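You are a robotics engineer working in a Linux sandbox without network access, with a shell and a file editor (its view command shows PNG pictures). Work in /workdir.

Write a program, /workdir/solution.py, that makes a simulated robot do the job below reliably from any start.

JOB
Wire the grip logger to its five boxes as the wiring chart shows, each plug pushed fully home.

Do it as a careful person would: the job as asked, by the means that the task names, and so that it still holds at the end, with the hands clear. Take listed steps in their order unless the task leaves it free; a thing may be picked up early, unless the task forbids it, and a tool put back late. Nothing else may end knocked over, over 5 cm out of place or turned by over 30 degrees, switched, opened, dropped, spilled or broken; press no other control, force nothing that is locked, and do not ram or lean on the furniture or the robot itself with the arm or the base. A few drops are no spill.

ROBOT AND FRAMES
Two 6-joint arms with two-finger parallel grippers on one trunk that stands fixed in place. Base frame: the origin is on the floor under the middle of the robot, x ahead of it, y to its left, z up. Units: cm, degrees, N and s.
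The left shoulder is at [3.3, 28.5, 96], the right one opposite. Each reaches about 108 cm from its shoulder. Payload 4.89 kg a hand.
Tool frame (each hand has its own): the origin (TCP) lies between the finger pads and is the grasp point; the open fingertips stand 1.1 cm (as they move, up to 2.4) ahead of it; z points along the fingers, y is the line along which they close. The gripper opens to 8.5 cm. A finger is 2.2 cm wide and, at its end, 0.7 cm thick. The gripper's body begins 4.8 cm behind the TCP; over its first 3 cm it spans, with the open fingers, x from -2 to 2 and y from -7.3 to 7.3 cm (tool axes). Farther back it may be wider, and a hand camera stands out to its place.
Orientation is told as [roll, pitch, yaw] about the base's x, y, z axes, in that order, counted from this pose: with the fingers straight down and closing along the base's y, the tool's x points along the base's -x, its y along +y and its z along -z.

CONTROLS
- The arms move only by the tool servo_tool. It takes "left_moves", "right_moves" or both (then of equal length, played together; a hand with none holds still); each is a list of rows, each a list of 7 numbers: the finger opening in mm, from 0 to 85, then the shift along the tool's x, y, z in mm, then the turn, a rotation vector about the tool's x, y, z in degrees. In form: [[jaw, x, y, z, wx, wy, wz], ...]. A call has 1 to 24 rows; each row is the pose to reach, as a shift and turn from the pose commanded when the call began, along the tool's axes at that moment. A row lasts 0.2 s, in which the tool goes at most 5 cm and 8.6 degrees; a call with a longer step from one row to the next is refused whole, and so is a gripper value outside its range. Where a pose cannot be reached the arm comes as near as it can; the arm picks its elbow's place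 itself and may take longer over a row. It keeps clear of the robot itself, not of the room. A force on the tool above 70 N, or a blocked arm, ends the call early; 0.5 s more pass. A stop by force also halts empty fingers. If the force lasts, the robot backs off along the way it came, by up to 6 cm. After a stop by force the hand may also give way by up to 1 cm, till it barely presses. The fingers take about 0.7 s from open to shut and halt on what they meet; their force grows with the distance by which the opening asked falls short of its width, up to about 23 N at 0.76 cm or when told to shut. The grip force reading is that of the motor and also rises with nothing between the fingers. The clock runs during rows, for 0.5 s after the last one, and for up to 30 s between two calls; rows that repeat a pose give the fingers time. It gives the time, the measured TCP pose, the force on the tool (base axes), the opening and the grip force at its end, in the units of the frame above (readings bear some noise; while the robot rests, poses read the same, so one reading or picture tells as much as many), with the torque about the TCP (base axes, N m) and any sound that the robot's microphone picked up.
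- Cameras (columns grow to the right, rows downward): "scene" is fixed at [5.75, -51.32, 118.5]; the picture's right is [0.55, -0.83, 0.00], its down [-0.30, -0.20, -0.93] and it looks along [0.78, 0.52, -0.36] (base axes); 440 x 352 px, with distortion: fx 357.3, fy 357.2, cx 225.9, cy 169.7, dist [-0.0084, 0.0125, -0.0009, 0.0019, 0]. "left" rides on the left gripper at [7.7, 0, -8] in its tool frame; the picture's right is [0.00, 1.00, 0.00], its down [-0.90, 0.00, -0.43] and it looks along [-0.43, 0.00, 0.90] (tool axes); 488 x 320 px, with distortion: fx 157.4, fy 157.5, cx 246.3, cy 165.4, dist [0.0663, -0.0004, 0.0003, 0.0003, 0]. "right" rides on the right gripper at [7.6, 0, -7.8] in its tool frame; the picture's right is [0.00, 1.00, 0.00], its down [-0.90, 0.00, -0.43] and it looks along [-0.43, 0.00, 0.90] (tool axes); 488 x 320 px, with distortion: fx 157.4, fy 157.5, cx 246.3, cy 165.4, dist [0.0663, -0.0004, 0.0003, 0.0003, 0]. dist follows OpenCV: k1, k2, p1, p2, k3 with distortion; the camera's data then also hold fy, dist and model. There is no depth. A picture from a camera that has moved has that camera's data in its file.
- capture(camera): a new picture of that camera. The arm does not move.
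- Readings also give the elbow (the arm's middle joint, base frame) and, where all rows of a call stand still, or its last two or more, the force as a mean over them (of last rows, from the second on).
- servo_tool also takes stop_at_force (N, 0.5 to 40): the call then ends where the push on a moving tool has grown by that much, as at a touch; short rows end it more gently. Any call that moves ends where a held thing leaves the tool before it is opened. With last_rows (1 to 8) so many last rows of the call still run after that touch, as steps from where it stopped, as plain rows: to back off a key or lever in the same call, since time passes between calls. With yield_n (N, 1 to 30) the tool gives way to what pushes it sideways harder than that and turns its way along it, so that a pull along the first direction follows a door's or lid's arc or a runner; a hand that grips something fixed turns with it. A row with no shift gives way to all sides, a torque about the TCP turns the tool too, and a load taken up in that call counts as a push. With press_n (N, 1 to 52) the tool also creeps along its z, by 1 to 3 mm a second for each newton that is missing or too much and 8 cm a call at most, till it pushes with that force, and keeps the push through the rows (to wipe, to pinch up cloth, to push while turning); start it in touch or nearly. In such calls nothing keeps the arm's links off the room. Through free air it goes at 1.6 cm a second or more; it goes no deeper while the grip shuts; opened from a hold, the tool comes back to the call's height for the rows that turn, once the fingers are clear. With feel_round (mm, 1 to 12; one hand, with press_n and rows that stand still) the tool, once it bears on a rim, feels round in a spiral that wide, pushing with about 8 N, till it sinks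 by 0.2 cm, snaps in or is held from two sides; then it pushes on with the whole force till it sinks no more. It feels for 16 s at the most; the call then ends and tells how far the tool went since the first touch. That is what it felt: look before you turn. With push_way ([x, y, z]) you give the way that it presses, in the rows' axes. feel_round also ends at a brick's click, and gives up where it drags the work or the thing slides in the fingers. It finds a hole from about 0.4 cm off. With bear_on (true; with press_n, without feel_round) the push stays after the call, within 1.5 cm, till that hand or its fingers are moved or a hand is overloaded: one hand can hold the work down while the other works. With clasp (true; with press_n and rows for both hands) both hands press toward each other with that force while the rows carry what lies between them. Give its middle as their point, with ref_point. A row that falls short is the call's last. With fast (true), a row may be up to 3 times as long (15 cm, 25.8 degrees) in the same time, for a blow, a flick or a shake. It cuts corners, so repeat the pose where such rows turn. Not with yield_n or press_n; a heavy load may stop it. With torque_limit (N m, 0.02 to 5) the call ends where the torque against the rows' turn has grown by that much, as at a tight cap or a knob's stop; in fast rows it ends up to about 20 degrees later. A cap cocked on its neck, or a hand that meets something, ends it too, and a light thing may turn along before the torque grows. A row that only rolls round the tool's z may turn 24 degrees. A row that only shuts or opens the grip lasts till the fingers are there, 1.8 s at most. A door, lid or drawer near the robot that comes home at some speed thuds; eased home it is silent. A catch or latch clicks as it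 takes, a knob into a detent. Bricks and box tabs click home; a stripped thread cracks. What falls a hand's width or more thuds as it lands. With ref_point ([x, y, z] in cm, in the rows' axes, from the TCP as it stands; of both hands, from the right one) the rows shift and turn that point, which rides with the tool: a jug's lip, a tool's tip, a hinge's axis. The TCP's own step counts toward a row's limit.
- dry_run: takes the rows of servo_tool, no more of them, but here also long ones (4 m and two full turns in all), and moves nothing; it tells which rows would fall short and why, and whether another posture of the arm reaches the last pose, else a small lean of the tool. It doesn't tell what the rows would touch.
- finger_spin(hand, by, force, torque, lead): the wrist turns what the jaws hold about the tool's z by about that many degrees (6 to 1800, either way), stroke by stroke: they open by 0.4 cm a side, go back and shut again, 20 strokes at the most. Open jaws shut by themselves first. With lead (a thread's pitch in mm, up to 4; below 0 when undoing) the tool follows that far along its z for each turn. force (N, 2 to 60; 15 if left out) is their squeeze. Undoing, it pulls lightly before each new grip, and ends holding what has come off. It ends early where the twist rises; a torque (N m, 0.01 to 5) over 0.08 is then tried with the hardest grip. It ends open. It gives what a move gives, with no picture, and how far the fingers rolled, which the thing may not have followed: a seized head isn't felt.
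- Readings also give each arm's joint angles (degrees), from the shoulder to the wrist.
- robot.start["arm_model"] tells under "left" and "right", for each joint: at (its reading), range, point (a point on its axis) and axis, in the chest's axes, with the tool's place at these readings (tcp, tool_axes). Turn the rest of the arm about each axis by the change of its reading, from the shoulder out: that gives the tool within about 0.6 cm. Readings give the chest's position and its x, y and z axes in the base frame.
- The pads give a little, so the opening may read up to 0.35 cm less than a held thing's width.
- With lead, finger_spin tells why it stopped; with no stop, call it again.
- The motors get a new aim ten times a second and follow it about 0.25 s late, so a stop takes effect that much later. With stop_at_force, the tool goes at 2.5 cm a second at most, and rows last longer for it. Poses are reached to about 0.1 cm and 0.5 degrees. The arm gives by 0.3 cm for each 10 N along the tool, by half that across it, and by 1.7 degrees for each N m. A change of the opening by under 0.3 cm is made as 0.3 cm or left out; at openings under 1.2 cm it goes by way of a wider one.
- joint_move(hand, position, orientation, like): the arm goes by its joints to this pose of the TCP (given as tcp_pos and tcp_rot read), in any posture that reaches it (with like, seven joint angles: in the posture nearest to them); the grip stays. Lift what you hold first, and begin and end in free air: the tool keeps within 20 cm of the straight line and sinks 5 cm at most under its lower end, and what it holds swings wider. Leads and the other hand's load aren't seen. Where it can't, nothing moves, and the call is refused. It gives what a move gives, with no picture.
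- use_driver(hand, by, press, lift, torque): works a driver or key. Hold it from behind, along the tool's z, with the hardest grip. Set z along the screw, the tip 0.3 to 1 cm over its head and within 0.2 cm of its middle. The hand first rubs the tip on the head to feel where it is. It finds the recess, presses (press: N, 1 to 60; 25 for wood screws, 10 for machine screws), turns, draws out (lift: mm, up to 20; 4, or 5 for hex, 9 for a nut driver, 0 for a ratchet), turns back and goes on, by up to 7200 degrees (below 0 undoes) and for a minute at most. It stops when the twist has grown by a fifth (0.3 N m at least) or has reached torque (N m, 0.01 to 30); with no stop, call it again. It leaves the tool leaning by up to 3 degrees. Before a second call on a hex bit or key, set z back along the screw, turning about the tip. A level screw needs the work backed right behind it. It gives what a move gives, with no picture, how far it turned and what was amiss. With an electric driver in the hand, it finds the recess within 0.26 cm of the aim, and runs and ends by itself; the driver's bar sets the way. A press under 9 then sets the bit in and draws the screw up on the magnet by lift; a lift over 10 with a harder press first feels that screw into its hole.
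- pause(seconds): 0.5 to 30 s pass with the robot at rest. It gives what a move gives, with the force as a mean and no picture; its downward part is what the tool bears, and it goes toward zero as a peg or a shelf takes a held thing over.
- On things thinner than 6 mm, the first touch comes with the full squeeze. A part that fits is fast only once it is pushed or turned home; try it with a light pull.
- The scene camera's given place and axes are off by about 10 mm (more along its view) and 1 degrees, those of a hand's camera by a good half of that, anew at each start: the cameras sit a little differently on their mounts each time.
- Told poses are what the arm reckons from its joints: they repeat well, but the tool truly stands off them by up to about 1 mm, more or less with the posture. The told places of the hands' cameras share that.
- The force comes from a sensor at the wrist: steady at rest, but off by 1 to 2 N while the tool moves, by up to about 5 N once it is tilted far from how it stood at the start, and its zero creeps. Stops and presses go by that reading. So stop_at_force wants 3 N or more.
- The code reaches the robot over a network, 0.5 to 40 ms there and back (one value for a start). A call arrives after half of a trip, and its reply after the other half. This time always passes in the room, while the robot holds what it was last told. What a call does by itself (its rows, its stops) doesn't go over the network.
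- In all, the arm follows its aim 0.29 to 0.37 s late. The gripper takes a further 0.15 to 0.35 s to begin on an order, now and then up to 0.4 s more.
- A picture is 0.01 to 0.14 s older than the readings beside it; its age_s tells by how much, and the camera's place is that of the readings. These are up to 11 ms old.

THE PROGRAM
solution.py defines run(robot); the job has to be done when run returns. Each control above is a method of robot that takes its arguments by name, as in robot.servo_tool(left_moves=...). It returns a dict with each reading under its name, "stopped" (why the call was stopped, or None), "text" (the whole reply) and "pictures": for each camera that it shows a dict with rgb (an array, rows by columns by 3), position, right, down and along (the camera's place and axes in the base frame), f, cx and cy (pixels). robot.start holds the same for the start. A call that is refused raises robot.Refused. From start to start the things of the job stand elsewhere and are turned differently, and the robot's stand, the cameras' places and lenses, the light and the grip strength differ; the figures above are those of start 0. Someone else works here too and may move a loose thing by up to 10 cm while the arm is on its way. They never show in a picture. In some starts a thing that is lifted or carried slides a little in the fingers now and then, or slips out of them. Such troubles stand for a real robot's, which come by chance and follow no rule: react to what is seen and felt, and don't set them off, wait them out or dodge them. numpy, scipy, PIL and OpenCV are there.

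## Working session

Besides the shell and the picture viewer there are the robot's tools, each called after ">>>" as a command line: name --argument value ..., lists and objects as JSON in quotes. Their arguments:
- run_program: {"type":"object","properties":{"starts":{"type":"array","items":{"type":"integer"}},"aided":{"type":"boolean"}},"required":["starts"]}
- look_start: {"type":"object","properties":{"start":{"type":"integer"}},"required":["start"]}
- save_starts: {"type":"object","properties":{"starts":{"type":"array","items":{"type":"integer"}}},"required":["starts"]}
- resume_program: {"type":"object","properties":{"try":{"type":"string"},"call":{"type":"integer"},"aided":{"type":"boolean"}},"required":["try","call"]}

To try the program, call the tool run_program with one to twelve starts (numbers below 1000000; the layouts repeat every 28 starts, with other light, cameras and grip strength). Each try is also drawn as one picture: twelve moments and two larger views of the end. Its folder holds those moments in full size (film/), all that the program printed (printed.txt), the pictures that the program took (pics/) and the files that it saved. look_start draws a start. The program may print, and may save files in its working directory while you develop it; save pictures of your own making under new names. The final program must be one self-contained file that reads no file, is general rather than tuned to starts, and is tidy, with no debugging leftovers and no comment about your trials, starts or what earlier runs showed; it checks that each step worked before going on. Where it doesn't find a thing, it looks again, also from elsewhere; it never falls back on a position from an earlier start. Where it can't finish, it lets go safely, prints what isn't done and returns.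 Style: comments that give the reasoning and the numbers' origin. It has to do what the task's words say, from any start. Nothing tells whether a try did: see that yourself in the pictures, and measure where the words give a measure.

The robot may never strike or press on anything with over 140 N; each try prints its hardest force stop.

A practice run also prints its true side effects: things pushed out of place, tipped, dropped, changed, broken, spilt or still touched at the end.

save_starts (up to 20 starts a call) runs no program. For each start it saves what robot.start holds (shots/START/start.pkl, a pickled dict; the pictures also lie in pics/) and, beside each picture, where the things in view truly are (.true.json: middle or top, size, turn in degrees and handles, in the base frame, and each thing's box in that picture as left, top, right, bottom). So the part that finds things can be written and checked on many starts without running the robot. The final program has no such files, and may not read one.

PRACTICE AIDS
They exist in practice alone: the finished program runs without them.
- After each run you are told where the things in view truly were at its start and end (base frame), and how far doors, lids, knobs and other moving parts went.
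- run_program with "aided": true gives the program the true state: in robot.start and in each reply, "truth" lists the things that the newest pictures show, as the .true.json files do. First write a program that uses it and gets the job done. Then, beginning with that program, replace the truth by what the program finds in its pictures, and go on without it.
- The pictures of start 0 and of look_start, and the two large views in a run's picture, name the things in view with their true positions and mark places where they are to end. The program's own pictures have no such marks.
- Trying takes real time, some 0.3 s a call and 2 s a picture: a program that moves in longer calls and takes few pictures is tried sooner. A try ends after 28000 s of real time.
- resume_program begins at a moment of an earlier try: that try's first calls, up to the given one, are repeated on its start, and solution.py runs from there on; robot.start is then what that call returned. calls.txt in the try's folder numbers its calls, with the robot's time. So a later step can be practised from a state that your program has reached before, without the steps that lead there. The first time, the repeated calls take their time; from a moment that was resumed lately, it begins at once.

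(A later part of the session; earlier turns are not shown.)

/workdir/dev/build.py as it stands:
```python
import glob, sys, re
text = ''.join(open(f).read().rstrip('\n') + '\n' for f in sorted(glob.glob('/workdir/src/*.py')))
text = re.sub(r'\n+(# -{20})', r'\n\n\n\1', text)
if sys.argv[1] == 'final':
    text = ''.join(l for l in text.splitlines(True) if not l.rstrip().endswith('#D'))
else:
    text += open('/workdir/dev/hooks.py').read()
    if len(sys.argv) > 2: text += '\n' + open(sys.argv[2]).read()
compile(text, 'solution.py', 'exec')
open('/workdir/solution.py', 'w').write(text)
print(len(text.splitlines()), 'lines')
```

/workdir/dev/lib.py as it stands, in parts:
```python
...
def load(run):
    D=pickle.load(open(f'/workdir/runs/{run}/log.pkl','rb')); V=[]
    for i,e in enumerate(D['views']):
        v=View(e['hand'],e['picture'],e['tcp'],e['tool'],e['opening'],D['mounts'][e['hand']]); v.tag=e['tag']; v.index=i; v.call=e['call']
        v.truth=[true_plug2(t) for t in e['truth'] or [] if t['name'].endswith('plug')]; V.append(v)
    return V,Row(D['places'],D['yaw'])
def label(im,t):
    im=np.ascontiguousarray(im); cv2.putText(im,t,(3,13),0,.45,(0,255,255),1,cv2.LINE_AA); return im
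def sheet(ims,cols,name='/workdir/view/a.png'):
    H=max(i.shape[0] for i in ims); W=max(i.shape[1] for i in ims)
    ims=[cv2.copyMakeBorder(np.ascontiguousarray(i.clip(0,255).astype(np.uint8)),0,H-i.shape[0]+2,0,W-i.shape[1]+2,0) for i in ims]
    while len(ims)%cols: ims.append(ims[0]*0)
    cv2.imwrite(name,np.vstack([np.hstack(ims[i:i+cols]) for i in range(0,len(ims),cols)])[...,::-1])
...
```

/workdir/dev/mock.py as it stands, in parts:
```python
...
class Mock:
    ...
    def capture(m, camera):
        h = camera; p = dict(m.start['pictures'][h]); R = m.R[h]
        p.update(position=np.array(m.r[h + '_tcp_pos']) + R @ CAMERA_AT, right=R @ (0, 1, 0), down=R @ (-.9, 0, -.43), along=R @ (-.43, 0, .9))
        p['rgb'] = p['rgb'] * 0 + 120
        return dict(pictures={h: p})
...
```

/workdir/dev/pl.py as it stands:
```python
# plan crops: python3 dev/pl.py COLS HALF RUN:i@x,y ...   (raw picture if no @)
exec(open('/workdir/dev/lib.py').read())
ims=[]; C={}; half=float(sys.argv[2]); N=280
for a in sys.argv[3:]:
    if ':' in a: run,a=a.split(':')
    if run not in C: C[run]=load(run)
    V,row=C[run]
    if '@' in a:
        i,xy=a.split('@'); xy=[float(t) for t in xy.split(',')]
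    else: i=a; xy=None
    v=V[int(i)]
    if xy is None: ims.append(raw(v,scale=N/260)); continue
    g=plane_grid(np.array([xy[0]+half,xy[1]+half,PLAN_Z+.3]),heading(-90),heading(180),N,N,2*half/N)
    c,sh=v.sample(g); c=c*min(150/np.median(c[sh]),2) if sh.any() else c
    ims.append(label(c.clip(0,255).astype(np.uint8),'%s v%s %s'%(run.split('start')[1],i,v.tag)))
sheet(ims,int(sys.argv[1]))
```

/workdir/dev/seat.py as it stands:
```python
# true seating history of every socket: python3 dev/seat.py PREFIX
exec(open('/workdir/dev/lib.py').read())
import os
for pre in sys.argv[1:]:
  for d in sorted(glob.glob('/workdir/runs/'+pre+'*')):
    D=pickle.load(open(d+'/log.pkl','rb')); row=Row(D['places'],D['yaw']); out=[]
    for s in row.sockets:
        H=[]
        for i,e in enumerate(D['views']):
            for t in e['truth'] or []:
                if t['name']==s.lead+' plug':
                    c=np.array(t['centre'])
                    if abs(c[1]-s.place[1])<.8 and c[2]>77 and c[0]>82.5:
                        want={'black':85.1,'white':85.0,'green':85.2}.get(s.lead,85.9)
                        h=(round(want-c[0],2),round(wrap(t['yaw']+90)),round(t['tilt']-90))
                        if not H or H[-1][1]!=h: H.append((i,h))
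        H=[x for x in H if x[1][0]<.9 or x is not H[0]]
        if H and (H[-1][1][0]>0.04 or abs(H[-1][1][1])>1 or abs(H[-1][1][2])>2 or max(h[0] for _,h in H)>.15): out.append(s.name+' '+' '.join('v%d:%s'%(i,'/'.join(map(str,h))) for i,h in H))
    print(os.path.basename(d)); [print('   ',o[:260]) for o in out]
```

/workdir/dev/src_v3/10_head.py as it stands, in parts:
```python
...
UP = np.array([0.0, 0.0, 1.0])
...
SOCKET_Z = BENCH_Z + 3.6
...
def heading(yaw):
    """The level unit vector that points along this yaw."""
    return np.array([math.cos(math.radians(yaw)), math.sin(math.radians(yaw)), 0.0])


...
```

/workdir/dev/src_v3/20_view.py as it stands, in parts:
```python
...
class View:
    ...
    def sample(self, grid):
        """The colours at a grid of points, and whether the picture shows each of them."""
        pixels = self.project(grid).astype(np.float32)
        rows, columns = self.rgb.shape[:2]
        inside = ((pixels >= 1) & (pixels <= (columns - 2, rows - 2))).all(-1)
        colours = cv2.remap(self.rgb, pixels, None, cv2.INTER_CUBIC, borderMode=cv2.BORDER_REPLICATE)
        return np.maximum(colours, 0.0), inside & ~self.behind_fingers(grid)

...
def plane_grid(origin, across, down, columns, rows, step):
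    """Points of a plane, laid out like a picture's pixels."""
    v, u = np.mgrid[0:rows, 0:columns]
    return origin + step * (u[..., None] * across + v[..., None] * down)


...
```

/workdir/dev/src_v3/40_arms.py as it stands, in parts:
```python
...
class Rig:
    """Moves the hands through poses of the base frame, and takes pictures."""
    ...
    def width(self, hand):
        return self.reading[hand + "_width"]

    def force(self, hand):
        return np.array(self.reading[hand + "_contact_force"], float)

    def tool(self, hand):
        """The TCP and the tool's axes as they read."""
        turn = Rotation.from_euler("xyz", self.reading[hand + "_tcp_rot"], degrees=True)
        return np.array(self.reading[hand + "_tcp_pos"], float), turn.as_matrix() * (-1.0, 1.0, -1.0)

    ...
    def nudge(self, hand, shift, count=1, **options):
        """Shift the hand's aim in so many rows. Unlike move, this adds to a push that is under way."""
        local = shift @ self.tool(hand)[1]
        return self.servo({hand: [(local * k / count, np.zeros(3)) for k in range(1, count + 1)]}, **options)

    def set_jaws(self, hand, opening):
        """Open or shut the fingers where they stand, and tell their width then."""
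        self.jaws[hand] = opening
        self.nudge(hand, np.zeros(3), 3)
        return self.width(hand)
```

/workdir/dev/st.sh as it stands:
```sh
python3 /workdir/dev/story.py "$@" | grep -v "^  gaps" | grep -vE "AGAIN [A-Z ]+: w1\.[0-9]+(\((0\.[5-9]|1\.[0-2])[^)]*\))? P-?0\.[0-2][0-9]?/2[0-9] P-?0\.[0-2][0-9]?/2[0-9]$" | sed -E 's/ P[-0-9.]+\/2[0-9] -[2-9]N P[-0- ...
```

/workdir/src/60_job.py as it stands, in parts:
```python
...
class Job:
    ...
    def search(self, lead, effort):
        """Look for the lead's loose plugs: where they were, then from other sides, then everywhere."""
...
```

View /workdir/runs/014_start28/film.png

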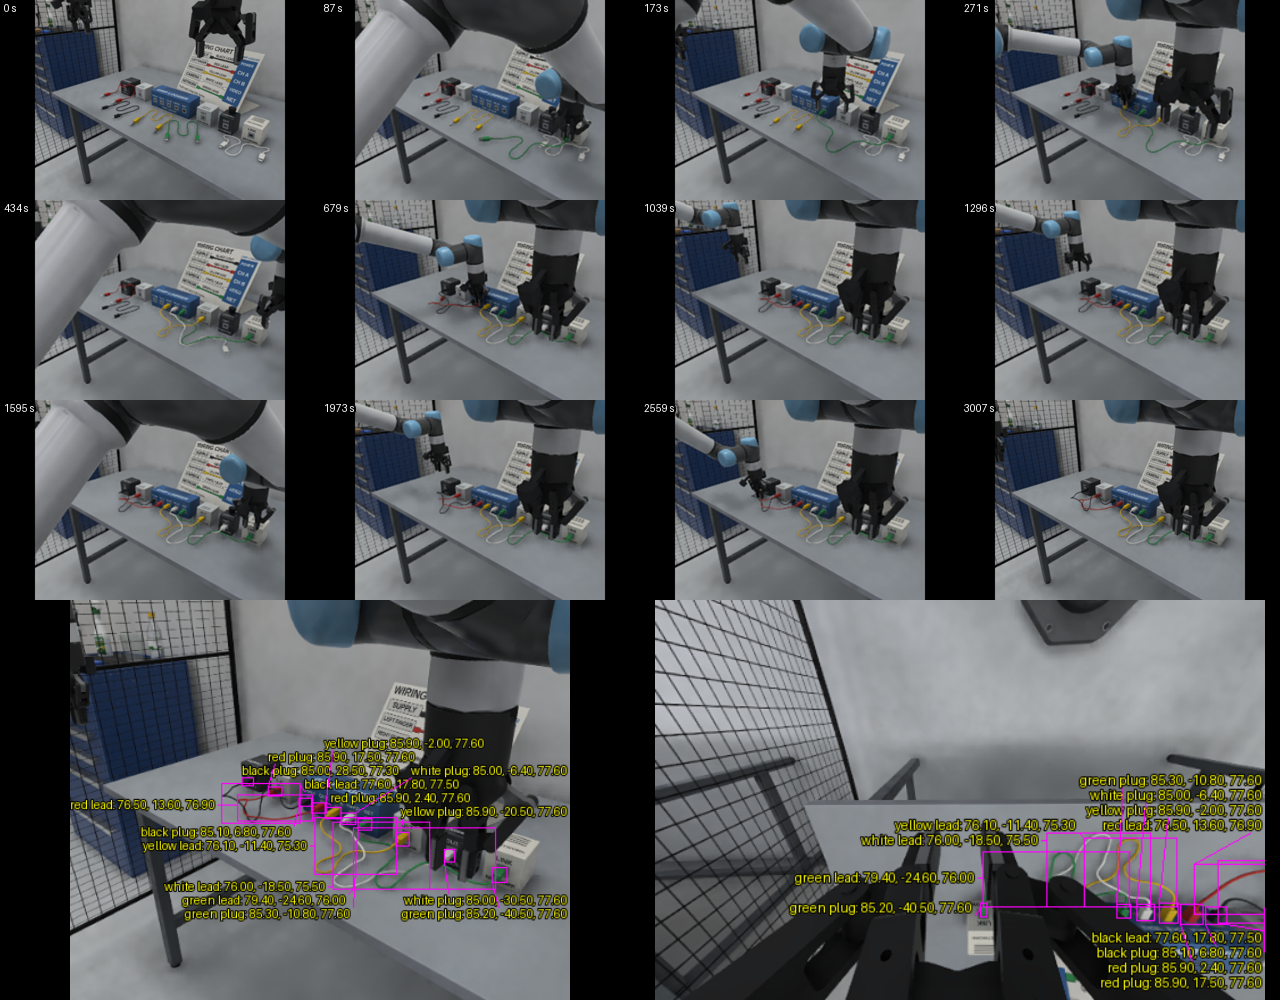

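```bash
cd /workdir && export OMP_NUM_THREADS=1 OPENBLAS_NUM_THREADS=1; python3 dev/seat.py 014_start28 | cut -c1-200; awk '$1>=700 && $1<=770' runs/014_start28/dev.txt | cut -c1-210 | grep -v stock; python3 dev/pl.py 4 9 014_start28:93@83,25 95 96 97 98@83,27 111@83,27 112 113
```

```text
014_start28
    SUPPLY v68:0.1/-1/-3 v78:0.1/-2/-3
    LEFT FINGER v96:0.0/-129/1 v97:0.0/-130/1 v98:0.0/-131/1 v99:0.0/-126/1 v100:0.0/-127/1 v101:0.0/-128/1 v113:0.0/-129/1 v121:0.0/-136/1 v122:0.0/-141/1 v163:0.0/-142/1 v177:0.0/-142/0 v178:0.0/-14
    CH A v86:0.0/-180/1 v96:0.0/-180/0 v100:0.0/179/0 v101:0.0/-180/1 v179:0.0/-180/0 v196:0.0/-180/1 v209:0.0/-180/0 v395:0.0/-180/1
  700 c386     STOP stopped in row 9 (left hand): the force on the tool changed by as much as was asked; the commanded pose now lies on the row's line, as far along as the tool got
  702 c386     down [82.36 26.44 78.24] F [-0.8 -2.7  0.9] w 2.6 stopped in row 9 (left hand): the force on the too 
  708 c390 TASK red [81.73 25.17 74.75] 34 LEFT FINGER
  714 c396   measure v91 n3 m0.70/0.78 p0 l0.00 | true p0 d [ 1.6  -0.3   0.05] y165
  714 c396 pick L yaw35 t6 a-0.4 D | -0.4:3^ 0.5:8^ 1.5:14 -1.8:13^ -3.0:18 2.9:8
  722 c399     down [81.32 24.94 77.23] F [2.8 1.7 2.9] w 2.65  
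  724 c401     shut [81.31 24.89 77.13] F [2.1 1.3 2.9] w 1.48   v94 TRUE red [82.21 24.7  74.7 ] off [ 0.63 -0.66 -2.43] dyaw 49 pitch 0
  731 c402     carried [80.55 17.68 82.33] F [ 0.5  0.  -0.4] w 1.48  
  733 c404     before [80.65 17.62 79.98] F [ 0.3  0.  -0.5] w 1.48   v95 TRUE red [81.96 16.6  77.62] off [ 1.31 -1.02 -2.36] dyaw 94 pitch -1
  742 c412     push -0.3 23.1 1.48
  744 c414     pull 0 -4.4
  746 c415     push -0.3 24.0 1.48
  751 c419     push -0.31 25.1 1.48
  756 c422 SEATED
  756 c422 TASK black [86.63 29.62 77.54] 0 AGAIN SUPPLY
  761 c425     down [84.57 29.53 79.95] F [ 1.1 -2.3  5. ] w 2.55  
  762 c427     shut [84.49 29.71 79.73] F [-1.   2.5  2. ] w 0.0   v96 TRUE black [85.12 28.5  77.01] off [ 0.64 -1.21 -2.72] dyaw -2 pitch 5
  769 c431 gap SUPPLY v97 m0.49 short 0.03 aside 1.28 true [0.21 1.12 0.43]
  769 c431 TASK red [86.58 17.61 77.54] 0 AGAIN LEFT FINGER
```

View /workdir/view/a.png

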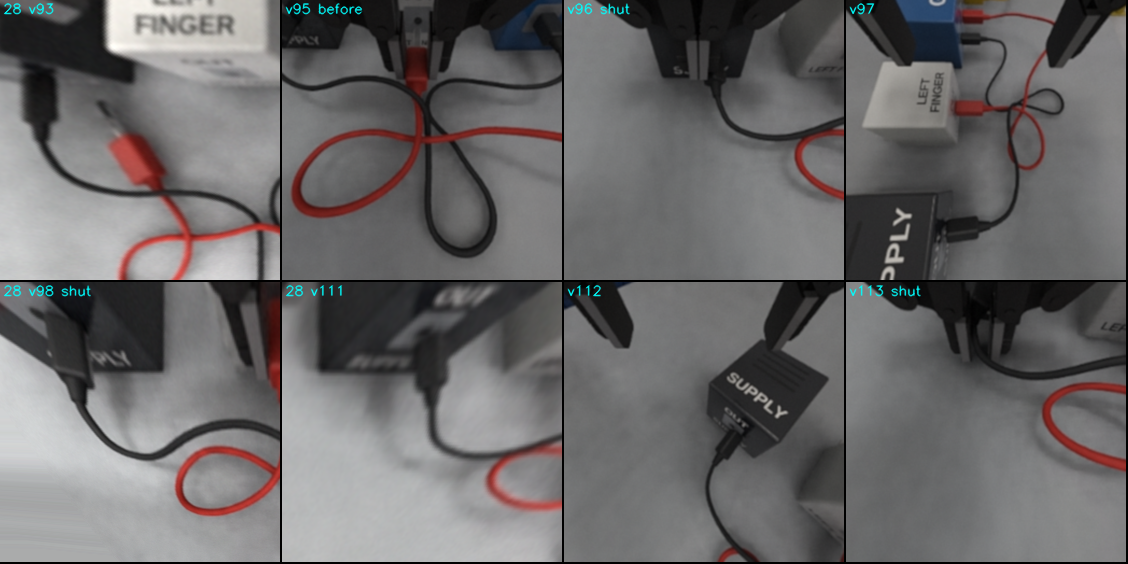

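```bash
cd /workdir && export OMP_NUM_THREADS=1 OPENBLAS_NUM_THREADS=1; cat > /tmp/a.py <<'EOF'
exec(open('/workdir/dev/lib.py').read())
D=pickle.load(open('/workdir/runs/014_start28/log.pkl','rb'))
print({t['name'] for e in D['views'] for t in e['truth'] or []})
last=None
for i,e in enumerate(D['views'][:125]):
    for t in e['truth'] or []:
        if t['name']=='black plug' and t['centre'][1]>20 and t['centre'][0]>80:
            h=(t['centre'],t['yaw'],t['tilt'])
            if h!=last: print(i,e['call'],e['tag'],h)
            last=h
V,row=load('014_start28'); s=row.sockets[0]; ims=[]
for i in (2,6,76,89,91,97,101,111):
    v=V[i]; g=plane_grid(s.place+(0,6,5),heading(-90),-UP,280,220,12/280); c,sh=v.sample(g); c=c*min(90/np.median(c),4)
    ims.append(label(c.clip(0,255).astype(np.uint8),'v%d'%i))
for i in (76,89,93,97):
    im=cv2.resize(V[i].rgb.astype(np.uint8)[::-1,::-1][:,60:430],(280,242)); ims.append(label(im,'v%d'%i))
sheet(ims,4)
EOF
python3 /tmp/a.py; awk '$1>=590 && $1<=700' runs/014_start28/dev.txt | cut -c1-170 | grep -E "carried|laid|STOP|TEXT|down"
```

```text
{'black lead', 'green plug', 'yellow lead', 'green lead', 'black plug', 'white plug', 'red plug', 'yellow plug', 'white lead', 'red lead', 'wiring chart'}
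67 273 before ([83.4, 29.5, 77.5], -90.0, 92)
68 291  ([85.0, 29.5, 77.7], -91.0, 87)
78 334 shut ([85.0, 29.5, 77.7], -92.0, 87)
79 337 laid ([85.1, 28.6, 77.3], -85.0, 88)
90 390  ([85.1, 28.6, 77.3], -84.0, 89)
94 401 shut ([85.1, 28.5, 77.3], -84.0, 88)
95 404 before ([85.0, 28.5, 77.3], -82.0, 88)
96 427 shut ([85.0, 28.5, 77.0], -92.0, 95)
97 431  ([85.0, 28.5, 77.1], -91.0, 94)
120 588 shut ([85.0, 28.5, 77.1], -91.0, 93)
121 590 SNAGGED ([85.0, 28.5, 77.1], -90.0, 93)
122 596  ([85.0, 28.5, 77.3], 93.0, 89)
  613 c332     down [77.51 25.34 76.75] F [0.1 0.4 0.1] w 2.6  
  623 c335     carried [76.   11.42 79.25] F [ 0.3  0.8 -0.1] w 1.52  
  626 c337     laid [73.99  9.75 76.74] F [ 0.7 -0.3 -0.3] w 1.52   v79 TRUE red [74.39 10.08 74.8 ] off [ 0.52 -0.01 -1.94] dyaw 180 pitch 0
  649 c350     down [73.28 10.97 76.73] F [ 0.7  0.8 -0.8] w 2.6  
  659 c353     carried [80.58  2.54 82.04] F [ 0.3  0.5 -1. ] w 1.52  
  700 c386     STOP stopped in row 9 (left hand): the force on the tool changed by as much as was asked; the commanded pose now lies on the row's line, as far along as th
```

View /workdir/view/a.png

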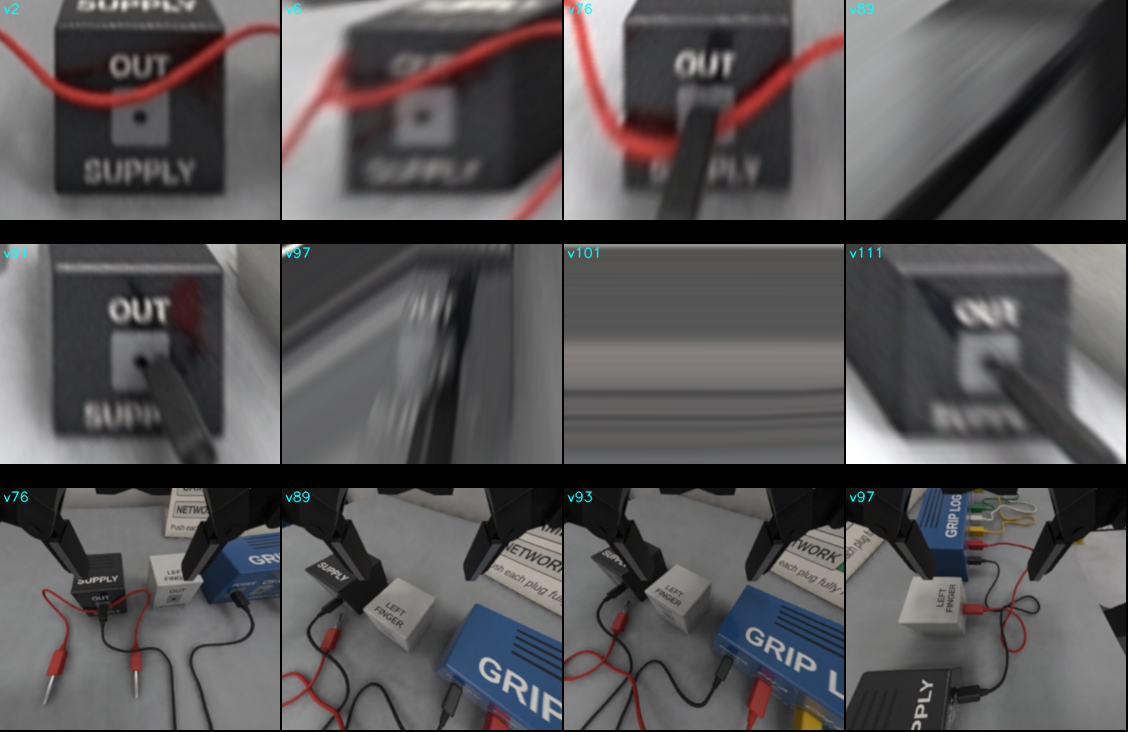

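```bash
cd /workdir && export OMP_NUM_THREADS=1 OPENBLAS_NUM_THREADS=1; cat > /tmp/a.py <<'EOF'
exec(open('/workdir/dev/lib.py').read())
import os
ims=[]
for d in sorted(glob.glob('/workdir/runs/01[1-4]_*')):
    D=pickle.load(open(d+'/log.pkl','rb'))
    z={}
    for e in D['views'][:14]:
        for t in e['truth'] or []:
            if t['name'].endswith('lead'): z[t['name']]=t['centre']
    hi={k:c for k,c in z.items() if c[2]>74.95}
    if not hi: continue
    print(os.path.basename(d),hi)
    V,row=load(os.path.basename(d))
    for k,c in hi.items():
        v=min(V[10:14],key=lambda v:abs(v.eye[1]-c[1]))
        g=plane_grid(np.array([row.middle[0],c[1]+14,SOCKET_Z+9]),heading(-90),-UP,280,170,28/280); col,sh=v.sample(g); col=col*min(110/np.median(col),4)
        ims.append(label(col.clip(0,255).astype(np.uint8),'%s v%d'%(d.split('/')[-1],v.index)))
sheet(ims,4)
EOF
python3 /tmp/a.py
```

```text
011_start0 {'red lead': [86.4, 30.6, 77.6]}
012_start15 {'white lead': [82.7, -33.6, 75.3]}
012_start19 {'red lead': [82.8, 28.9, 75.6]}
012_start3 {'yellow lead': [84.5, 2.4, 76.2]}
013_start13 {'yellow lead': [82.2, 1.8, 76.0]}
013_start15 {'white lead': [82.7, -33.6, 75.3]}
014_start21 {'green lead': [82.2, -20.3, 75.0]}
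014_start24 {'yellow lead': [85.6, -4.1, 78.4]}
014_start26 {'yellow lead': [85.4, -8.3, 78.0]}
014_start27 {'yellow lead': [84.8, 2.4, 77.7]}
014_start28 {'red lead': [86.4, 30.6, 77.6]}
```

View /workdir/view/a.png

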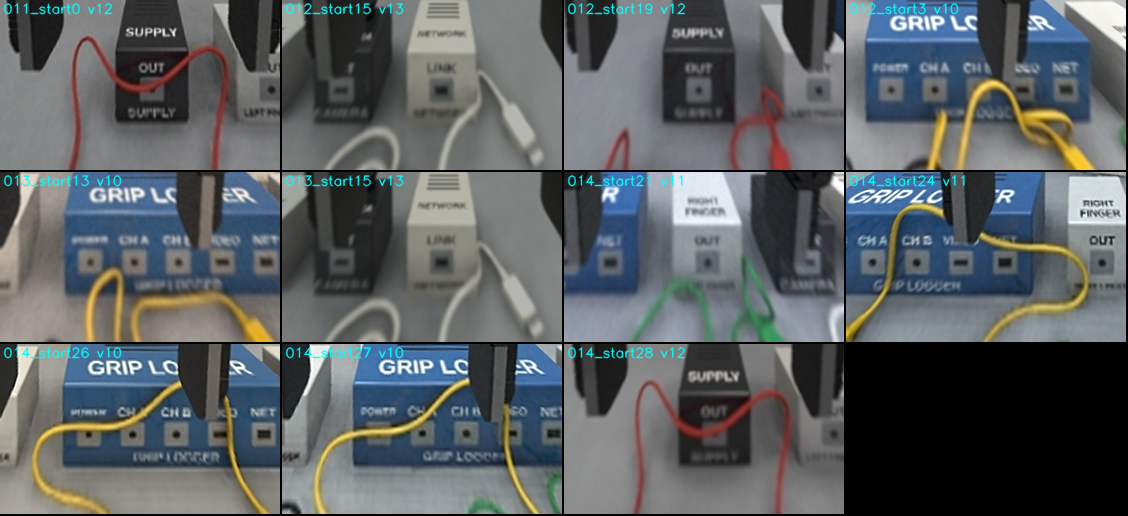

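```bash
cd /workdir && export OMP_NUM_THREADS=1 OPENBLAS_NUM_THREADS=1; cat > dev/t12.py <<'EOF'
exec(open('/workdir/dev/lib.py').read())
import os,re
out=[]
for d in sorted(glob.glob('/workdir/runs/01[2-4]_*')):
    run=os.path.basename(d); V,row=load(run); S={s.name:s for s in row.sockets}
    name=None; seen=[]
    for l in open(d+'/dev.txt'):
        m=re.search(r'TASK \w+ \[.*\] -?\d+ (.*)',l)
        if m: name=m[1].strip()
        m=re.search(r'before .* v(\d+)',l)
        if m and name in S:
            i=int(m[1]); s=S[name]
            for v in V[i-1:max(i-8,0):-1]:
                if v.tag: continue
                way=s.place-v.eye
                if abs(way[1])>1.0*way[0]: continue
                g=plane_grid(s.place+(0,3,3),heading(-90),-UP,75,75,.08); c,sh=v.sample(g)
                if sh[22:53,22:53].all():
                    out.append((run,name,v.index,c,way)); break
            else: out.append((run,name,None,None,None))
pickle.dump(out,open('/tmp/plates.pkl','wb'))
print(len(out),sum(o[2] is None for o in out))
ims=[]
for run,name,i,c,way in out:
    if i is None: continue
    p=c[24:51,24:51]; sat=(np.ptp(p/np.median(p,axis=(0,1)),axis=-1)>.35).mean()
    if sat>.03: ims.append(label(cv2.resize((c*140/np.median(p)).clip(0,255).astype(np.uint8),None,fx=1.6,fy=1.6),'%s.%s %s %d'%(run[1:3],run[9:],name[:3],i)))
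print(len(ims)); sheet(ims[:54],9)
EOF
python3 dev/t12.py
```

```text
283 161
1
```

View /workdir/view/a.png

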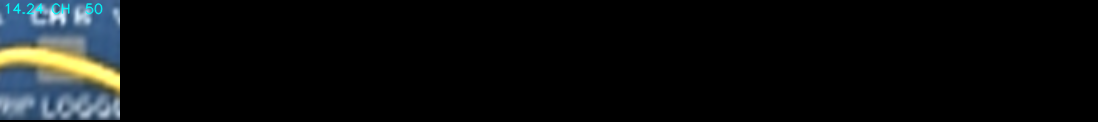

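```bash
cd /workdir && export OMP_NUM_THREADS=1 OPENBLAS_NUM_THREADS=1; bash dev/st.sh 014_start23 014_start24 014_start16 014_start21 014_start26 014_start27 014_start4 | grep -vE "^[0-9]+ c[0-9]+ [a-z]\([-0-9,]+\) [-0-9]+ [A-Z ]+: v[0-9]+ [LR] [-0-9]+ a-0\.[46] D(/[0-9]+)? w1\.[0-9]+\([^)]*\) b\([^)]*\) ok$"; python3 dev/seat.py 014_start[14] 014_start2[1-7] | cut -c1-180
```

```text
== 014_start23
161 c86 y(75,-13) 147 RIGHT F: v28 R -32 a-0.4 B w1.47(-0.3 y-180 p0) lay(75,-18,40)
253 c138 y(79,-4) 95 CH B: <n2 m0.88 p0 l0.0 t0 dz0.1 y1> v40 L -86 a1.5 B {1^+5 2^ 3^ 3^+5 12+5 14} w1.51(1.5 y179 p0) lay(69,0,-86)
344 c187 w(67,-38) -164 VIDEO: v51 R 15 a-0.6 B w1.68(-0.2 y180 p0) lay(67,-36,-40)
377 c205 w(67,-36) 166 VIDEO: v57 R 165 a-0.6 D w1.68(0.9) b(0.9) P-0.12/22 -1N FEEL v61 ok
509 c272 b(66,12) 119 SUPPLY: <n3 m0.70 p0 l0.1 t-1 dz-0.2 y-1> v70 L 120 a-0.6 D {1^ 1^ 2 12^ 10} w1.32(1.0) b(0.9) ok NOTFOUND
576 c310 b(0,0) 0 DRAW: v78 L 0 a-3.0 {1^ 1^ 2 12^ 10} w0.27 lay(71,16,0) NOTFOUND
624 c332 b(0,0) 0 DRAW: v86 L 45 a-3.0 {1^ 1^ 2 12^ 10} w0.32 lay(71,16,45) NOTFOUND
670 c354 b(0,0) 0 DRAW: v94 L -15 a-3.0 B {1^ 1^ 2 12^ 10} w0.21 lay(71,14,-15) NOTFOUND
717 c376 b(0,0) 0 DRAW: v102 L 30 a-3.0 {1^ 1^ 2 12^ 10} w0.23 lay(71,11,30) NOTFOUND
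765 c398 b(0,0) 0 DRAW: v110 L 0 a-3.0 {1^ 1^ 2 12^ 10} w0.23 lay(71,11,0) NOTFOUND
812 c420 b(0,0) 0 DRAW: v118 L 30 a-3.0 {1^ 1^ 2 12^ 10} w0.23 lay(65,24,30) NOTFOUND
861 c442 b(0,0) 0 DRAW: v126 L 15 a-3.0 {1^ 1^ 2 12^ 10} w0.23 lay(65,33,15) NOTFOUND
911 c464 b(0,0) 0 DRAW: v134 L 0 a-3.0 {1^ 1^ 2 12^ 10} w0.27 lay(65,20,0) NOTFOUND
959 c486 b(0,0) 0 DRAW: v142 L 30 a-3.0 {1^ 1^ 2 12^ 10} w0.23 lay(65,12,30) NOTFOUND
1007 c508 b(0,0) 0 DRAW: v150 L 30 a-3.0 {1^ 1^ 2 12^ 10} w0.23 lay(71,19,30) Fstop NOTFOUND
1054 c530 b(0,0) 0 DRAW: v158 L 0 a-3.0 {1^ 1^ 2 12^ 10} w0.21 lay(65,24,0)
1086 c544 r(72,21) 164 CH A: v164 L -15 a1.5 B {22^ 5^ 2^ 29^ 9+11 3} w1.51(1.7 y179 p0) lay(73,10,40)
1178 c597 r(71,25) 101 LEFT F: v176 L 102 a1.5 {23^ 13^ 3^ 23^+4 8+12 3} w1.51(-1.5) lay(74,29,102)
1418 c751 g(86,-46) 0 AGAIN NETWORK: w1.51(0.9) P0.08/23 P-0.05/25 NOTFOUND
1453 c774 b(0,0) 0 DRAW: v199 L -45 a-3.0 B {1 2 3 5 3} w0.23 lay(71,16,-45) NOTFOUND
1504 c796 b(0,0) 0 DRAW: v207 L -30 a-3.0 B {1 2 3 5 3} w0.23 lay(71,20,-30)
== 014_start24
46 c23 g(69,-19) 169 NETWORK: v16 R -10 a-0.6 B w1.53(-0.5 y180 p0) lay(70,-25,40)
193 c107 y(80,-4) 165 RIGHT F: v34 R -16 a-0.4 B w1.53(-0.3 y-180 p0) lay(75,-10,40)
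287 c159 y(82,7) 167 CH B: v46 L -14 a-0.4 B w1.5(-0.3 y180 p0) lay(77,-2,-14)
324 c177 y(77,-1) 178 CH B: <n3 m0.87 p0 l0.0 t0 dz0.1 y-28> v52 R 179 a-0.4 D w1.53(0.8 y-11 p0) b(2.0 y-114 p0) ok
449 c244 w(72,-32) -110 CAMERA: v64 R -111 a-0.6 D w1.73(1.0) b(1.1 y-2 p16) P0.7/23 1N left FEEL v68 P0.45/1 1N BLOCKED v69 LOST
497 c273 w(82,-25) -59 CAMERA: v72 R -57 t18 a-0.6 D w1.73(1.4) b(1.4) ok
546 c303 b(73,18) 121 SUPPLY: <n3 m0.79 p-2 l0.0 t-6 dz-0.2 y1> v78 L 120 t4 a-0.6 D {1^ 1 2 12^ 13} w1.33(0.8 y0 p-6) b(0.8) ok
656 c364 r(81,39) -180 CH A: v90 L -1 a-0.4 B w1.53(-0.3 y-180 p0) lay(77,36,40)
886 c502 y(86,3) 0 AGAIN CH B: w1.53(2.1 y130 p0) P-0.04/25 P-0.08/25
== 014_start16
47 c23 g(67,-17) 160 NETWORK: v16 R -19 a-0.6 B w1.51(-0.6 y-179 p-2) lay(70,-29,40)
194 c106 y(79,-2) -178 RIGHT F: v34 R -1 a2.9 B {52^ 40^ 6^ 11^+16 20+22 3} w0.59(2.9 y-180 p0) lay(66,-5,-1)
238 c126 y(79,9) -173 CH B: v40 L -174 a0.5 {8^+4 7^ 16^ 4^+7 15+7 26} w1.51(-0.1) lay(67,12,-174)
285 c146 y(70,-5) -162 RIGHT F: v46 L -163 t18 a-0.4 D w1.51(1.2) b(1.3) ok
408 c215 w(67,-24) -151 VIDEO: v58 R 28 a-0.6 B w1.71(-0.5 y179 p0) lay(67,-9,-40)
443 c233 w(67,-9) 146 VIDEO: <n3 m0.88 p0 l0.0 t-3 dz-0.0 y0> v64 R 143 a-0.6 D w1.68(1.0 y-0 p-3) b(0.9 y0 p-3) ok
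664 c357 r(78,36) -162 CH A: v88 L -166 a1.5 {39^ 22^ 2 43^+7 34+19 3} w1.51(-1.4) lay(73,15,-166)
709 c375 r(73,16) -137 CH A: <n3 m0.78 p0 l0.0 t-3 dz-0.1 y0> v94 L -136 a-0.4 D w1.51(0.5 y0 p-3) b(0.6 y0 p-3) P1.7/25 -0N FEEL v98 ok
781 c416 r(76,40) 113 LEFT F: v101 L 114 a-0.4 D w1.48(0.6) b(0.6 y0 p5) P1.85/22 -3N P1.81/24 BLOCKED v105 lay(75,41,114) Fstop
== 014_start21
45 c23 g(83,-26) -149 NETWORK: v16 R 28 t18 a-0.6 B w1.53(0.2 y180 p0) lay(72,-41,28)
140 c73 g(71,-36) -173 NETWORK: v28 R -172 a-0.6 D w1.53(1.7) b(1.7) P2.0/23 0N FEEL v32 P1.82/24 0N BLOCKED v33 lay(68,-33,-140)
279 c139 y(68,-8) 171 RIGHT F: v43 R -8 a-0.4 B w1.53(-0.2 y-180 p0) lay(70,-14,40)
371 c191 y(69,3) 162 CH B: v55 R 163 a-0.4 D {1^ 2^ 3^ 4^ 11 3} w1.47(0.7) b(0.8) ok
431 c227 w(74,-31) -164 VIDEO: v61 R 15 a-0.6 BO {1^+10 25^ 29^ 3+10 5+10} w1.71(-0.6 y-180 p0) lay(72,-22,-40)
466 c245 w(72,-23) 162 VIDEO: <n3 m0.94 p-2 l0.0 t-3 dz0.0 y0> v67 R 161 t4 a-0.6 D w1.71(0.8 y-1 p-3) b(0.9 y0 p3) ok
525 c276 w(76,-35) -94 CAMERA: v73 R -93 a-0.6 D {2^ 1 2 31^ 37} w1.68(1.0 y-0 p6) b(1.0 y0 p6) P0.86/22 0N FEEL v77 ok
== 014_start26
161 c86 y(81,-19) -162 RIGHT F: v28 R 17 t12 a0.5 B w1.52(0.9 y179 p0) lay(74,-25,40)
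197 c104 y(74,-24) -144 RIGHT F: <n3 m0.86 p10 l0.0 t11 dz-0.0 y1> v34 R -147 t16 a-0.4 D w1.48(1.2 y-0 p11) b(0.8) ok
253 c140 y(75,-9) 164 CH B: v40 R 161 a-0.4 DO {2^+4 3^ 17^ 4^+5 10+5 6} w1.52(0.6) b(0.7) ok
313 c174 w(71,-45) 175 VIDEO: v46 R 159 a-0.6 D/15 w1.72(0.9) b(1.0) P0.87/23 -0N FEEL v50 ok
438 c239 b(70,-1) 175 SUPPLY: v59 L -4 a-0.6 B w1.27(-0.5 y180 p0) lay(72,4,-65)
475 c257 b(72,4) 137 SUPPLY: v65 L 138 a-0.6 D w1.33(0.9) b(1.0 y0 p3) P0.06/22 -2N FEEL v69 ok
597 c324 r(77,12) -173 CH A: v78 L -174 a1.5 {33^ 6^ 4^ 31^ 5+15 11} w1.52(-1.3) lay(71,3,-174)
637 c344 r(72,3) -169 CH A: <n3 m0.65 p-4 l0.0 t-6 dz-0.0 y0> v84 L -165 t2 a2.9 {39^ 40^ 23^ 5^+16 12+18 3} w0.64(-2.8 y-0 p-6) lay(69,-6,-165)
676 c362 r(72,-4) -141 CH A: <n3 m0.76 p-6 l0.0 t-3 dz-0.1 y-1> v90 R -138 t0 a-0.4 D w1.52(0.5 y0 p-4) b(0.8 y0 p5) ok
732 c399 r(75,18) 99 LEFT F: v96 L 100 a-0.4 D w1.52(0.6) b(0.6 y0 p4) P-0.11/13 -5N P-0.13/23 P-0.21/22 OK
== 014_start27
174 c91 y(81,-8) -155 RIGHT F: v28 R 24 a1.5 B w1.52(1.7 y180 p0) lay(73,-15,40)
209 c109 y(75,-14) -137 RIGHT F: <n3 m0.90 p8 l0.0 t9 dz-0.0 y1> v34 R -140 t14 a-0.4 D w1.52(0.9 y-1 p9) b(0.8) ok
330 c180 w(65,-36) -155 VIDEO: v46 R 26 a-0.6 B w1.67(-0.3 y-180 p0) lay(70,-18,-40)
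368 c198 w(69,-18) 140 VIDEO: <n3 m0.89 p0 l0.0 t-3 dz-0.0 y0> v52 R 138 a-0.6 D w1.67(1.0 y-0 p-3) b(1.1) ok
586 c323 r(82,34) -151 CH A: v76 L 28 t12 a-0.4 B w1.49(-0.1 y-180 p1) lay(74,28,28)
== 014_start4
162 c87 y(76,-13) 176 RIGHT F: v28 R -3 a-0.4 B w1.48(-0.2 y180 p0) lay(75,-16,40)
250 c139 y(78,-1) 140 CH B: <n2 m0.91 p0 l0.0 t0 dz0.1 y-2> v40 R 141 a-0.4 D {2^ 4^ 4^ 5^ 11+8 6} w1.48(1.0) b(0.9) P1.27/23 -1N FEEL v43 P1.26/24 -3N P1.27/25 P1.26/23 P1.23/24 P1.2/24 P1.1/22 P0.05/22 OK
469 c258 b(69,6) 173 SUPPLY: v58 L -6 a-0.6 B w1.27(-0.7 y180 p0) lay(70,12,-40)
556 c307 b(67,-2) -126 POWER: UNSURE
621 c347 r(72,21) 144 CH A: v80 L -37 a-0.4 B w1.48(-0.4 y-180 p0) lay(67,19,40)
014_start16
014_start17
014_start18
014_start4
014_start21
    CAMERA v77:0.4/0/1 v78:0.0/0/1 v111:0.0/0/0
    NETWORK v32:1.2/0/13 v33:1.4/0/16 v40:1.8/0/1 v41:0.0/0/0
014_start22
014_start23
014_start24
    CH B v56:0.0/120/1 v61:0.0/125/0 v62:0.0/133/0 v68:0.0/134/0 v110:0.0/130/0 v111:0.0/96/1 v112:0.0/102/1 v113:0.0/108/1 v114:0.0/109/1 v115:0.0/110/1
014_start25
014_start26
    VIDEO v50:0.4/0/-2 v51:0.0/0/0
014_start27
```

```bash
cd /workdir && export OMP_NUM_THREADS=1 OPENBLAS_NUM_THREADS=1; cat > /tmp/a.py <<'EOF'
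exec(open('/workdir/dev/lib.py').read())
V,row=load('014_start23'); last=None
for v in V[66:216]:
    for q in v.truth:
        if q.lead=='black' and q.centre[0]<84:
            h='%s %.0f p%.0f'%(np.round(q.centre),q.yaw,q.pitch)
            if h!=last: print(v.index,h,end=' | ')
            last=h
EOF
python3 /tmp/a.py; grep -E "stock v(7[3-7]|8[1-5]) " runs/014_start23/dev.txt | cut -c1-100
```

```text
66 [59. -0. 70.] 121 p-67 | 66 [66. 11. 75.] 121 p-1 | 67 [59. -0. 70.] 121 p-67 | 67 [66. 11. 75.] 121 p-1 | 68 [59. -0. 70.] 121 p-67 | 68 [66. 11. 75.] 121 p-1 | 69 [59. -0. 70.] 121 p-67 | 69 [66. 11. 75.] 121 p-1 | 70 [59. -0. 70.] 121 p-67 | 70 [66. 11. 75.] 121 p-1 | 71 [59. -0. 70.] 121 p-67 | 71 [66. 11. 75.] 121 p-1 | 72 [59.  0. 69.] 121 p-70 | 72 [66. 11. 75.] 120 p-1 | 73 [62. 11. 59.] 114 p-62 | 73 [84. 24. 78.] 0 p-1 | 74 [61. 12. 59.] 111 p-62 | 80 [61. 12. 59.] 105 p-62 | 81 [58. 12. 68.] 57 p-69 | 82 [60. 15. 64.] 66 p-71 | 88 [59. 15. 65.] 57 p-71 | 89 [61. 18. 75.] 90 p-12 | 90 [60. 19. 61.] 69 p-71 | 96 [60. 19. 61.] 65 p-71 | 97 [58. 13. 70.] 45 p-62 | 98 [59. 14. 65.] 60 p-74 | 104 [59. 16. 64.] 54 p-76 | 105 [59. 10. 73.] 101 p-23 | 106 [59. 15. 62.] 68 p-74 | 112 [59. 16. 62.] 67 p-73 | 113 [58. 12. 70.] 50 p-64 | 114 [59. 13. 64.] 58 p-75 | 120 [59. 14. 64.] 54 p-76 | 121 [58. 22. 67.] 51 p-75 | 122 [59. 23. 64.] 36 p-75 | 128 [59. 24. 64.] 30 p-76 | 129 [57. 33. 68.] 51 p-78 | 130 [59. 31. 59.] 101 p-69 | 136 [59. 30. 59.] 108 p-69 | 137 [58. 21. 62.] 103 p-72 | 138 [58. 21. 60.] 132 p-69 | 144 [58. 20. 60.] 135 p-70 | 145 [57.  9. 64.] 96 p-80 | 146 [58. 11. 61.] 126 p-72 | 152 [58. 11. 61.] 122 p-72 | 153 [59. 12. 69.] 55 p-63 | 154 [60. 11. 61.] 65 p-60 | 155 [60. 15. 60.] 61 p-71 | 160 [60. 15. 60.] 63 p-70 | 161 [58. 22. 64.] 31 p-71 |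 162 [59. 24. 62.] 56 p-74 | 166 [59. 24. 62.] 54 p-73 | 167 [59. 24. 62.] 60 p-74 | 178 [60. 24. 61.] 56 p-72 | 179 [59. 24. 61.] 68 p-72 | 185 [59. 24. 61.] 48 p-73 | 201 [59. 24. 61.] 51 p-73 | 202 [58. 17. 70.] 39 p-59 | 203 [59. 18. 68.] 31 p-77 | 209 [59. 18. 68.] 33 p-77 | 210 [65. 18. 75.] 43 p16 | 211 [68. -5. 75.] -145 p-2 |   564 c302   stock v74 
  567 c304   stock v75 
  570 c306   stock v76 
  573 c308   stock v77 
  607 c324   stock v82 
  612 c326   stock v83 
  617 c328   stock v84 
  622 c330   stock v85 
```

```bash
cd /workdir && export OMP_NUM_THREADS=1 OPENBLAS_NUM_THREADS=1; cat > /tmp/a.py <<'EOF'
exec(open('/workdir/dev/lib.py').read())
V,row=load('014_start23'); last=None
for v in V[10:67]:
    h=sorted('%s %.0f'%(np.round(q.centre),q.yaw) for q in v.truth if q.lead=='black')
    if h and h!=last: print(v.index,v.tag,h); last=h
EOF
python3 /tmp/a.py; python3 dev/pl.py 4 16 014_start23:10@73,0 38@73,0 44@73,0 66@73,0 74@73,12 77@73,12 78@70,12 79@70,12
```

```text
10  ['[70.  4. 75.] 177', '[70. -7. 75.] 178']
41 shut ['[70.  4. 75.] 177', '[70. -8. 75.] -174']
42 laid ['[59. -2. 74.] 167', '[66. 11. 75.] 143']
43  ['[59. -0. 70.] 121', '[66. 11. 75.] 121']
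```

View /workdir/view/a.png

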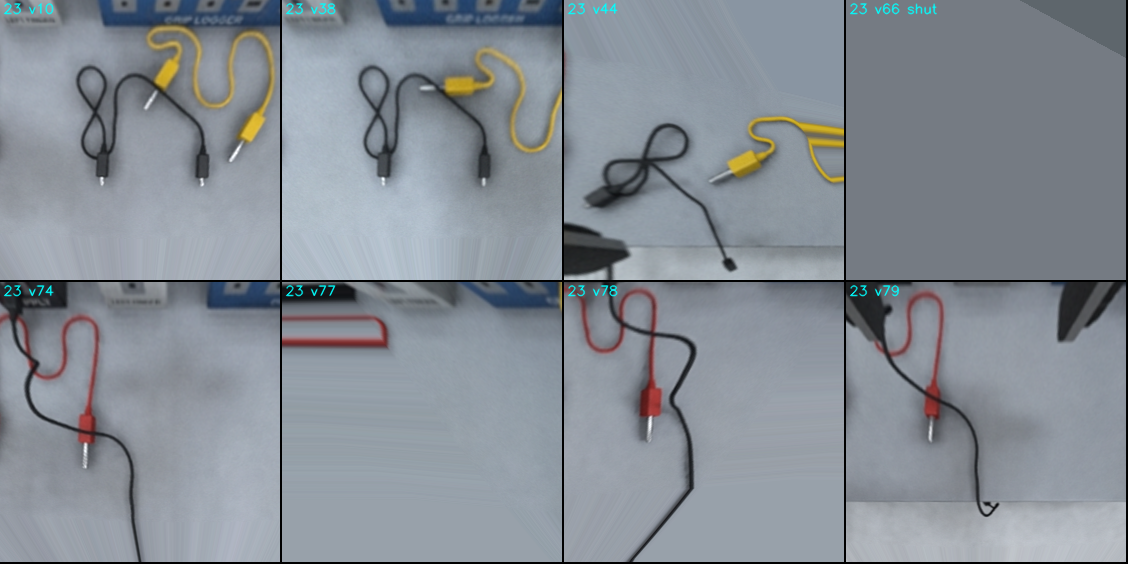

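```bash
cd /workdir && export OMP_NUM_THREADS=1 OPENBLAS_NUM_THREADS=1; awk '$1>=250 && $1<=335' runs/014_start4/dev.txt | grep -E "before|FEEL|TEXT|STOP" | cut -c1-260; awk '$1>=781 && $1<=850' runs/014_start16/dev.txt | grep -E "before|FEEL|TEXT|STOP|BLOCK|laid" | cut -c1-230; sed -n '150,152p' runs/014_start4/calls.txt | cut -c1-300; python3 - <<'EOF'
exec(open('/workdir/dev/lib.py').read())
for r,n in (('014_start4','CH B'),('014_start16','LEFT FINGER')):
    V,row=load(r); print([s.place for s in row.sockets if s.name==n])
EOF
python3 dev/pl.py 4 9 014_start4:42 43 014_start16:104 105
```

```text
  279 c152     before [80.58 -7.02 79.96] F [-0.2 -0.1 -0.2] w 1.52   v42 TRUE yellow [81.5 -7.  77.8] off [ 0.92  0.02 -2.16] dyaw 0 pitch 0
  303 c161     FEEL [83.06 -7.05 79.76] F [-12.2   0.3  11. ] w 1.48   v43 TRUE yellow [84.   -7.   77.58] off [ 0.94  0.06 -2.18] dyaw 0 pitch 1
  811 c430     before [80.65 27.52 79.54] F [-0.6 -0.4  0.5] w 1.51   v104 TRUE red [81.2  27.5  77.42] off [ 0.55 -0.02 -2.12] dyaw 0 pitch 5
  819 c438     BLOCKED [82.58 27.47 79.47] F [-24.9  -0.3   2.5] w 1.48   v105 TRUE red [83.1  27.5  77.34] off [ 0.52  0.03 -2.13] dyaw 0 pitch 4
  828 c441     STOP stopped in row 10 (left hand): the force on the tool changed by as much as was asked; the commanded pose now lies on the row's line, as far along as the tool got
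  831 c442     laid [74.95 41.45 77.17] F [ 0.  -0.5  1.8] w 1.51 stopped in row 10 (left hand): the force on the to  v106 TRUE red [74.67 42.08 74.85] off [ 0.69  0.   -2.32] dyaw 0 pitch 3
150 277.1 s servo_tool
151 278.8 s servo_tool
152 278.8 s capture
[array([86.52, -7.03, 77.64])]
[array([86.5 , 27.53, 77.55])]
```

View /workdir/view/a.png

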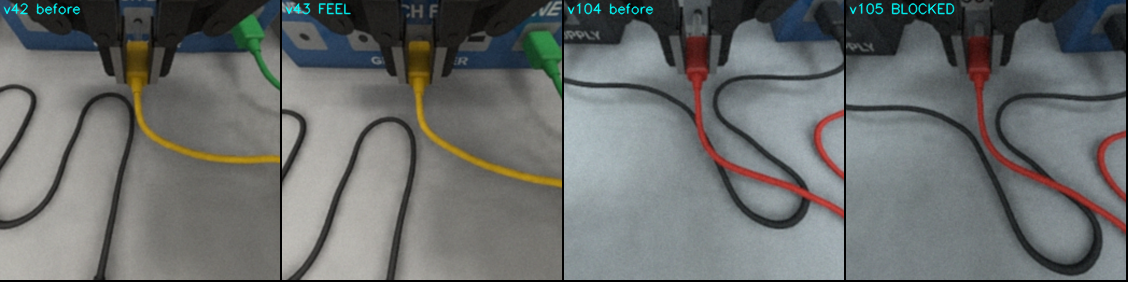

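```bash
cd /workdir && awk '$1>=279 && $1<=345' runs/014_start4/dev.txt | grep -E "push|pull" | cut -c1-60; cat > dev/x_jam.py <<'EOF'
def run(robot):
    rig = Rig(robot); hand = 'right'; rig.jaws[hand] = 0.0; X = np.array([1.0, 0, 0])
    def show(tag):
        r = rig.reading; print(tag, rig.tool(hand)[0], r['right_tcp_rot'], 'F', rig.force(hand), 'T', r['right_wrist_torque'], rig.width(hand))
    def truth():
        r = robot.capture(camera=hand); print('   ', [(t['centre'], t['tilt'], t['yaw']) for t in r['truth'] if t['name'] == 'yellow plug' and t['centre'][1] > -12])
    def aim(f):
        s = (f + rig.force(hand)[0]) / 31; rig.nudge(hand, s * X, math.ceil(abs(s) / .35) or 1)
    show('start'); truth()
    aim(1); show('relax'); rig.set_jaws(hand, 2.0); show('open'); truth(); rig.set_jaws(hand, 0.0); show('shut')
    for f in (12, 18, 24, 24, 26, 28, 30, 30):
        aim(f); show('push%d' % f)
    truth()
EOF
python3 dev/build.py dev dev/x_jam.py
```

```text
  284 c157     push 1.27 22.8 1.48
  286 c159     pull 0 -0.6
  305 c163     push 1.26 24.4 1.48
  307 c165     pull 0 -3.2
  308 c166     push 1.27 24.8 1.48
  315 c170     push 1.26 23.0 1.48
  321 c174     push 1.23 24.0 1.48
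  327 c178     push 1.2 23.6 1.48
  333 c182     push 1.1 22.3 1.48
  344 c192     push 0.05 22.3 1.48
1656 lines
```

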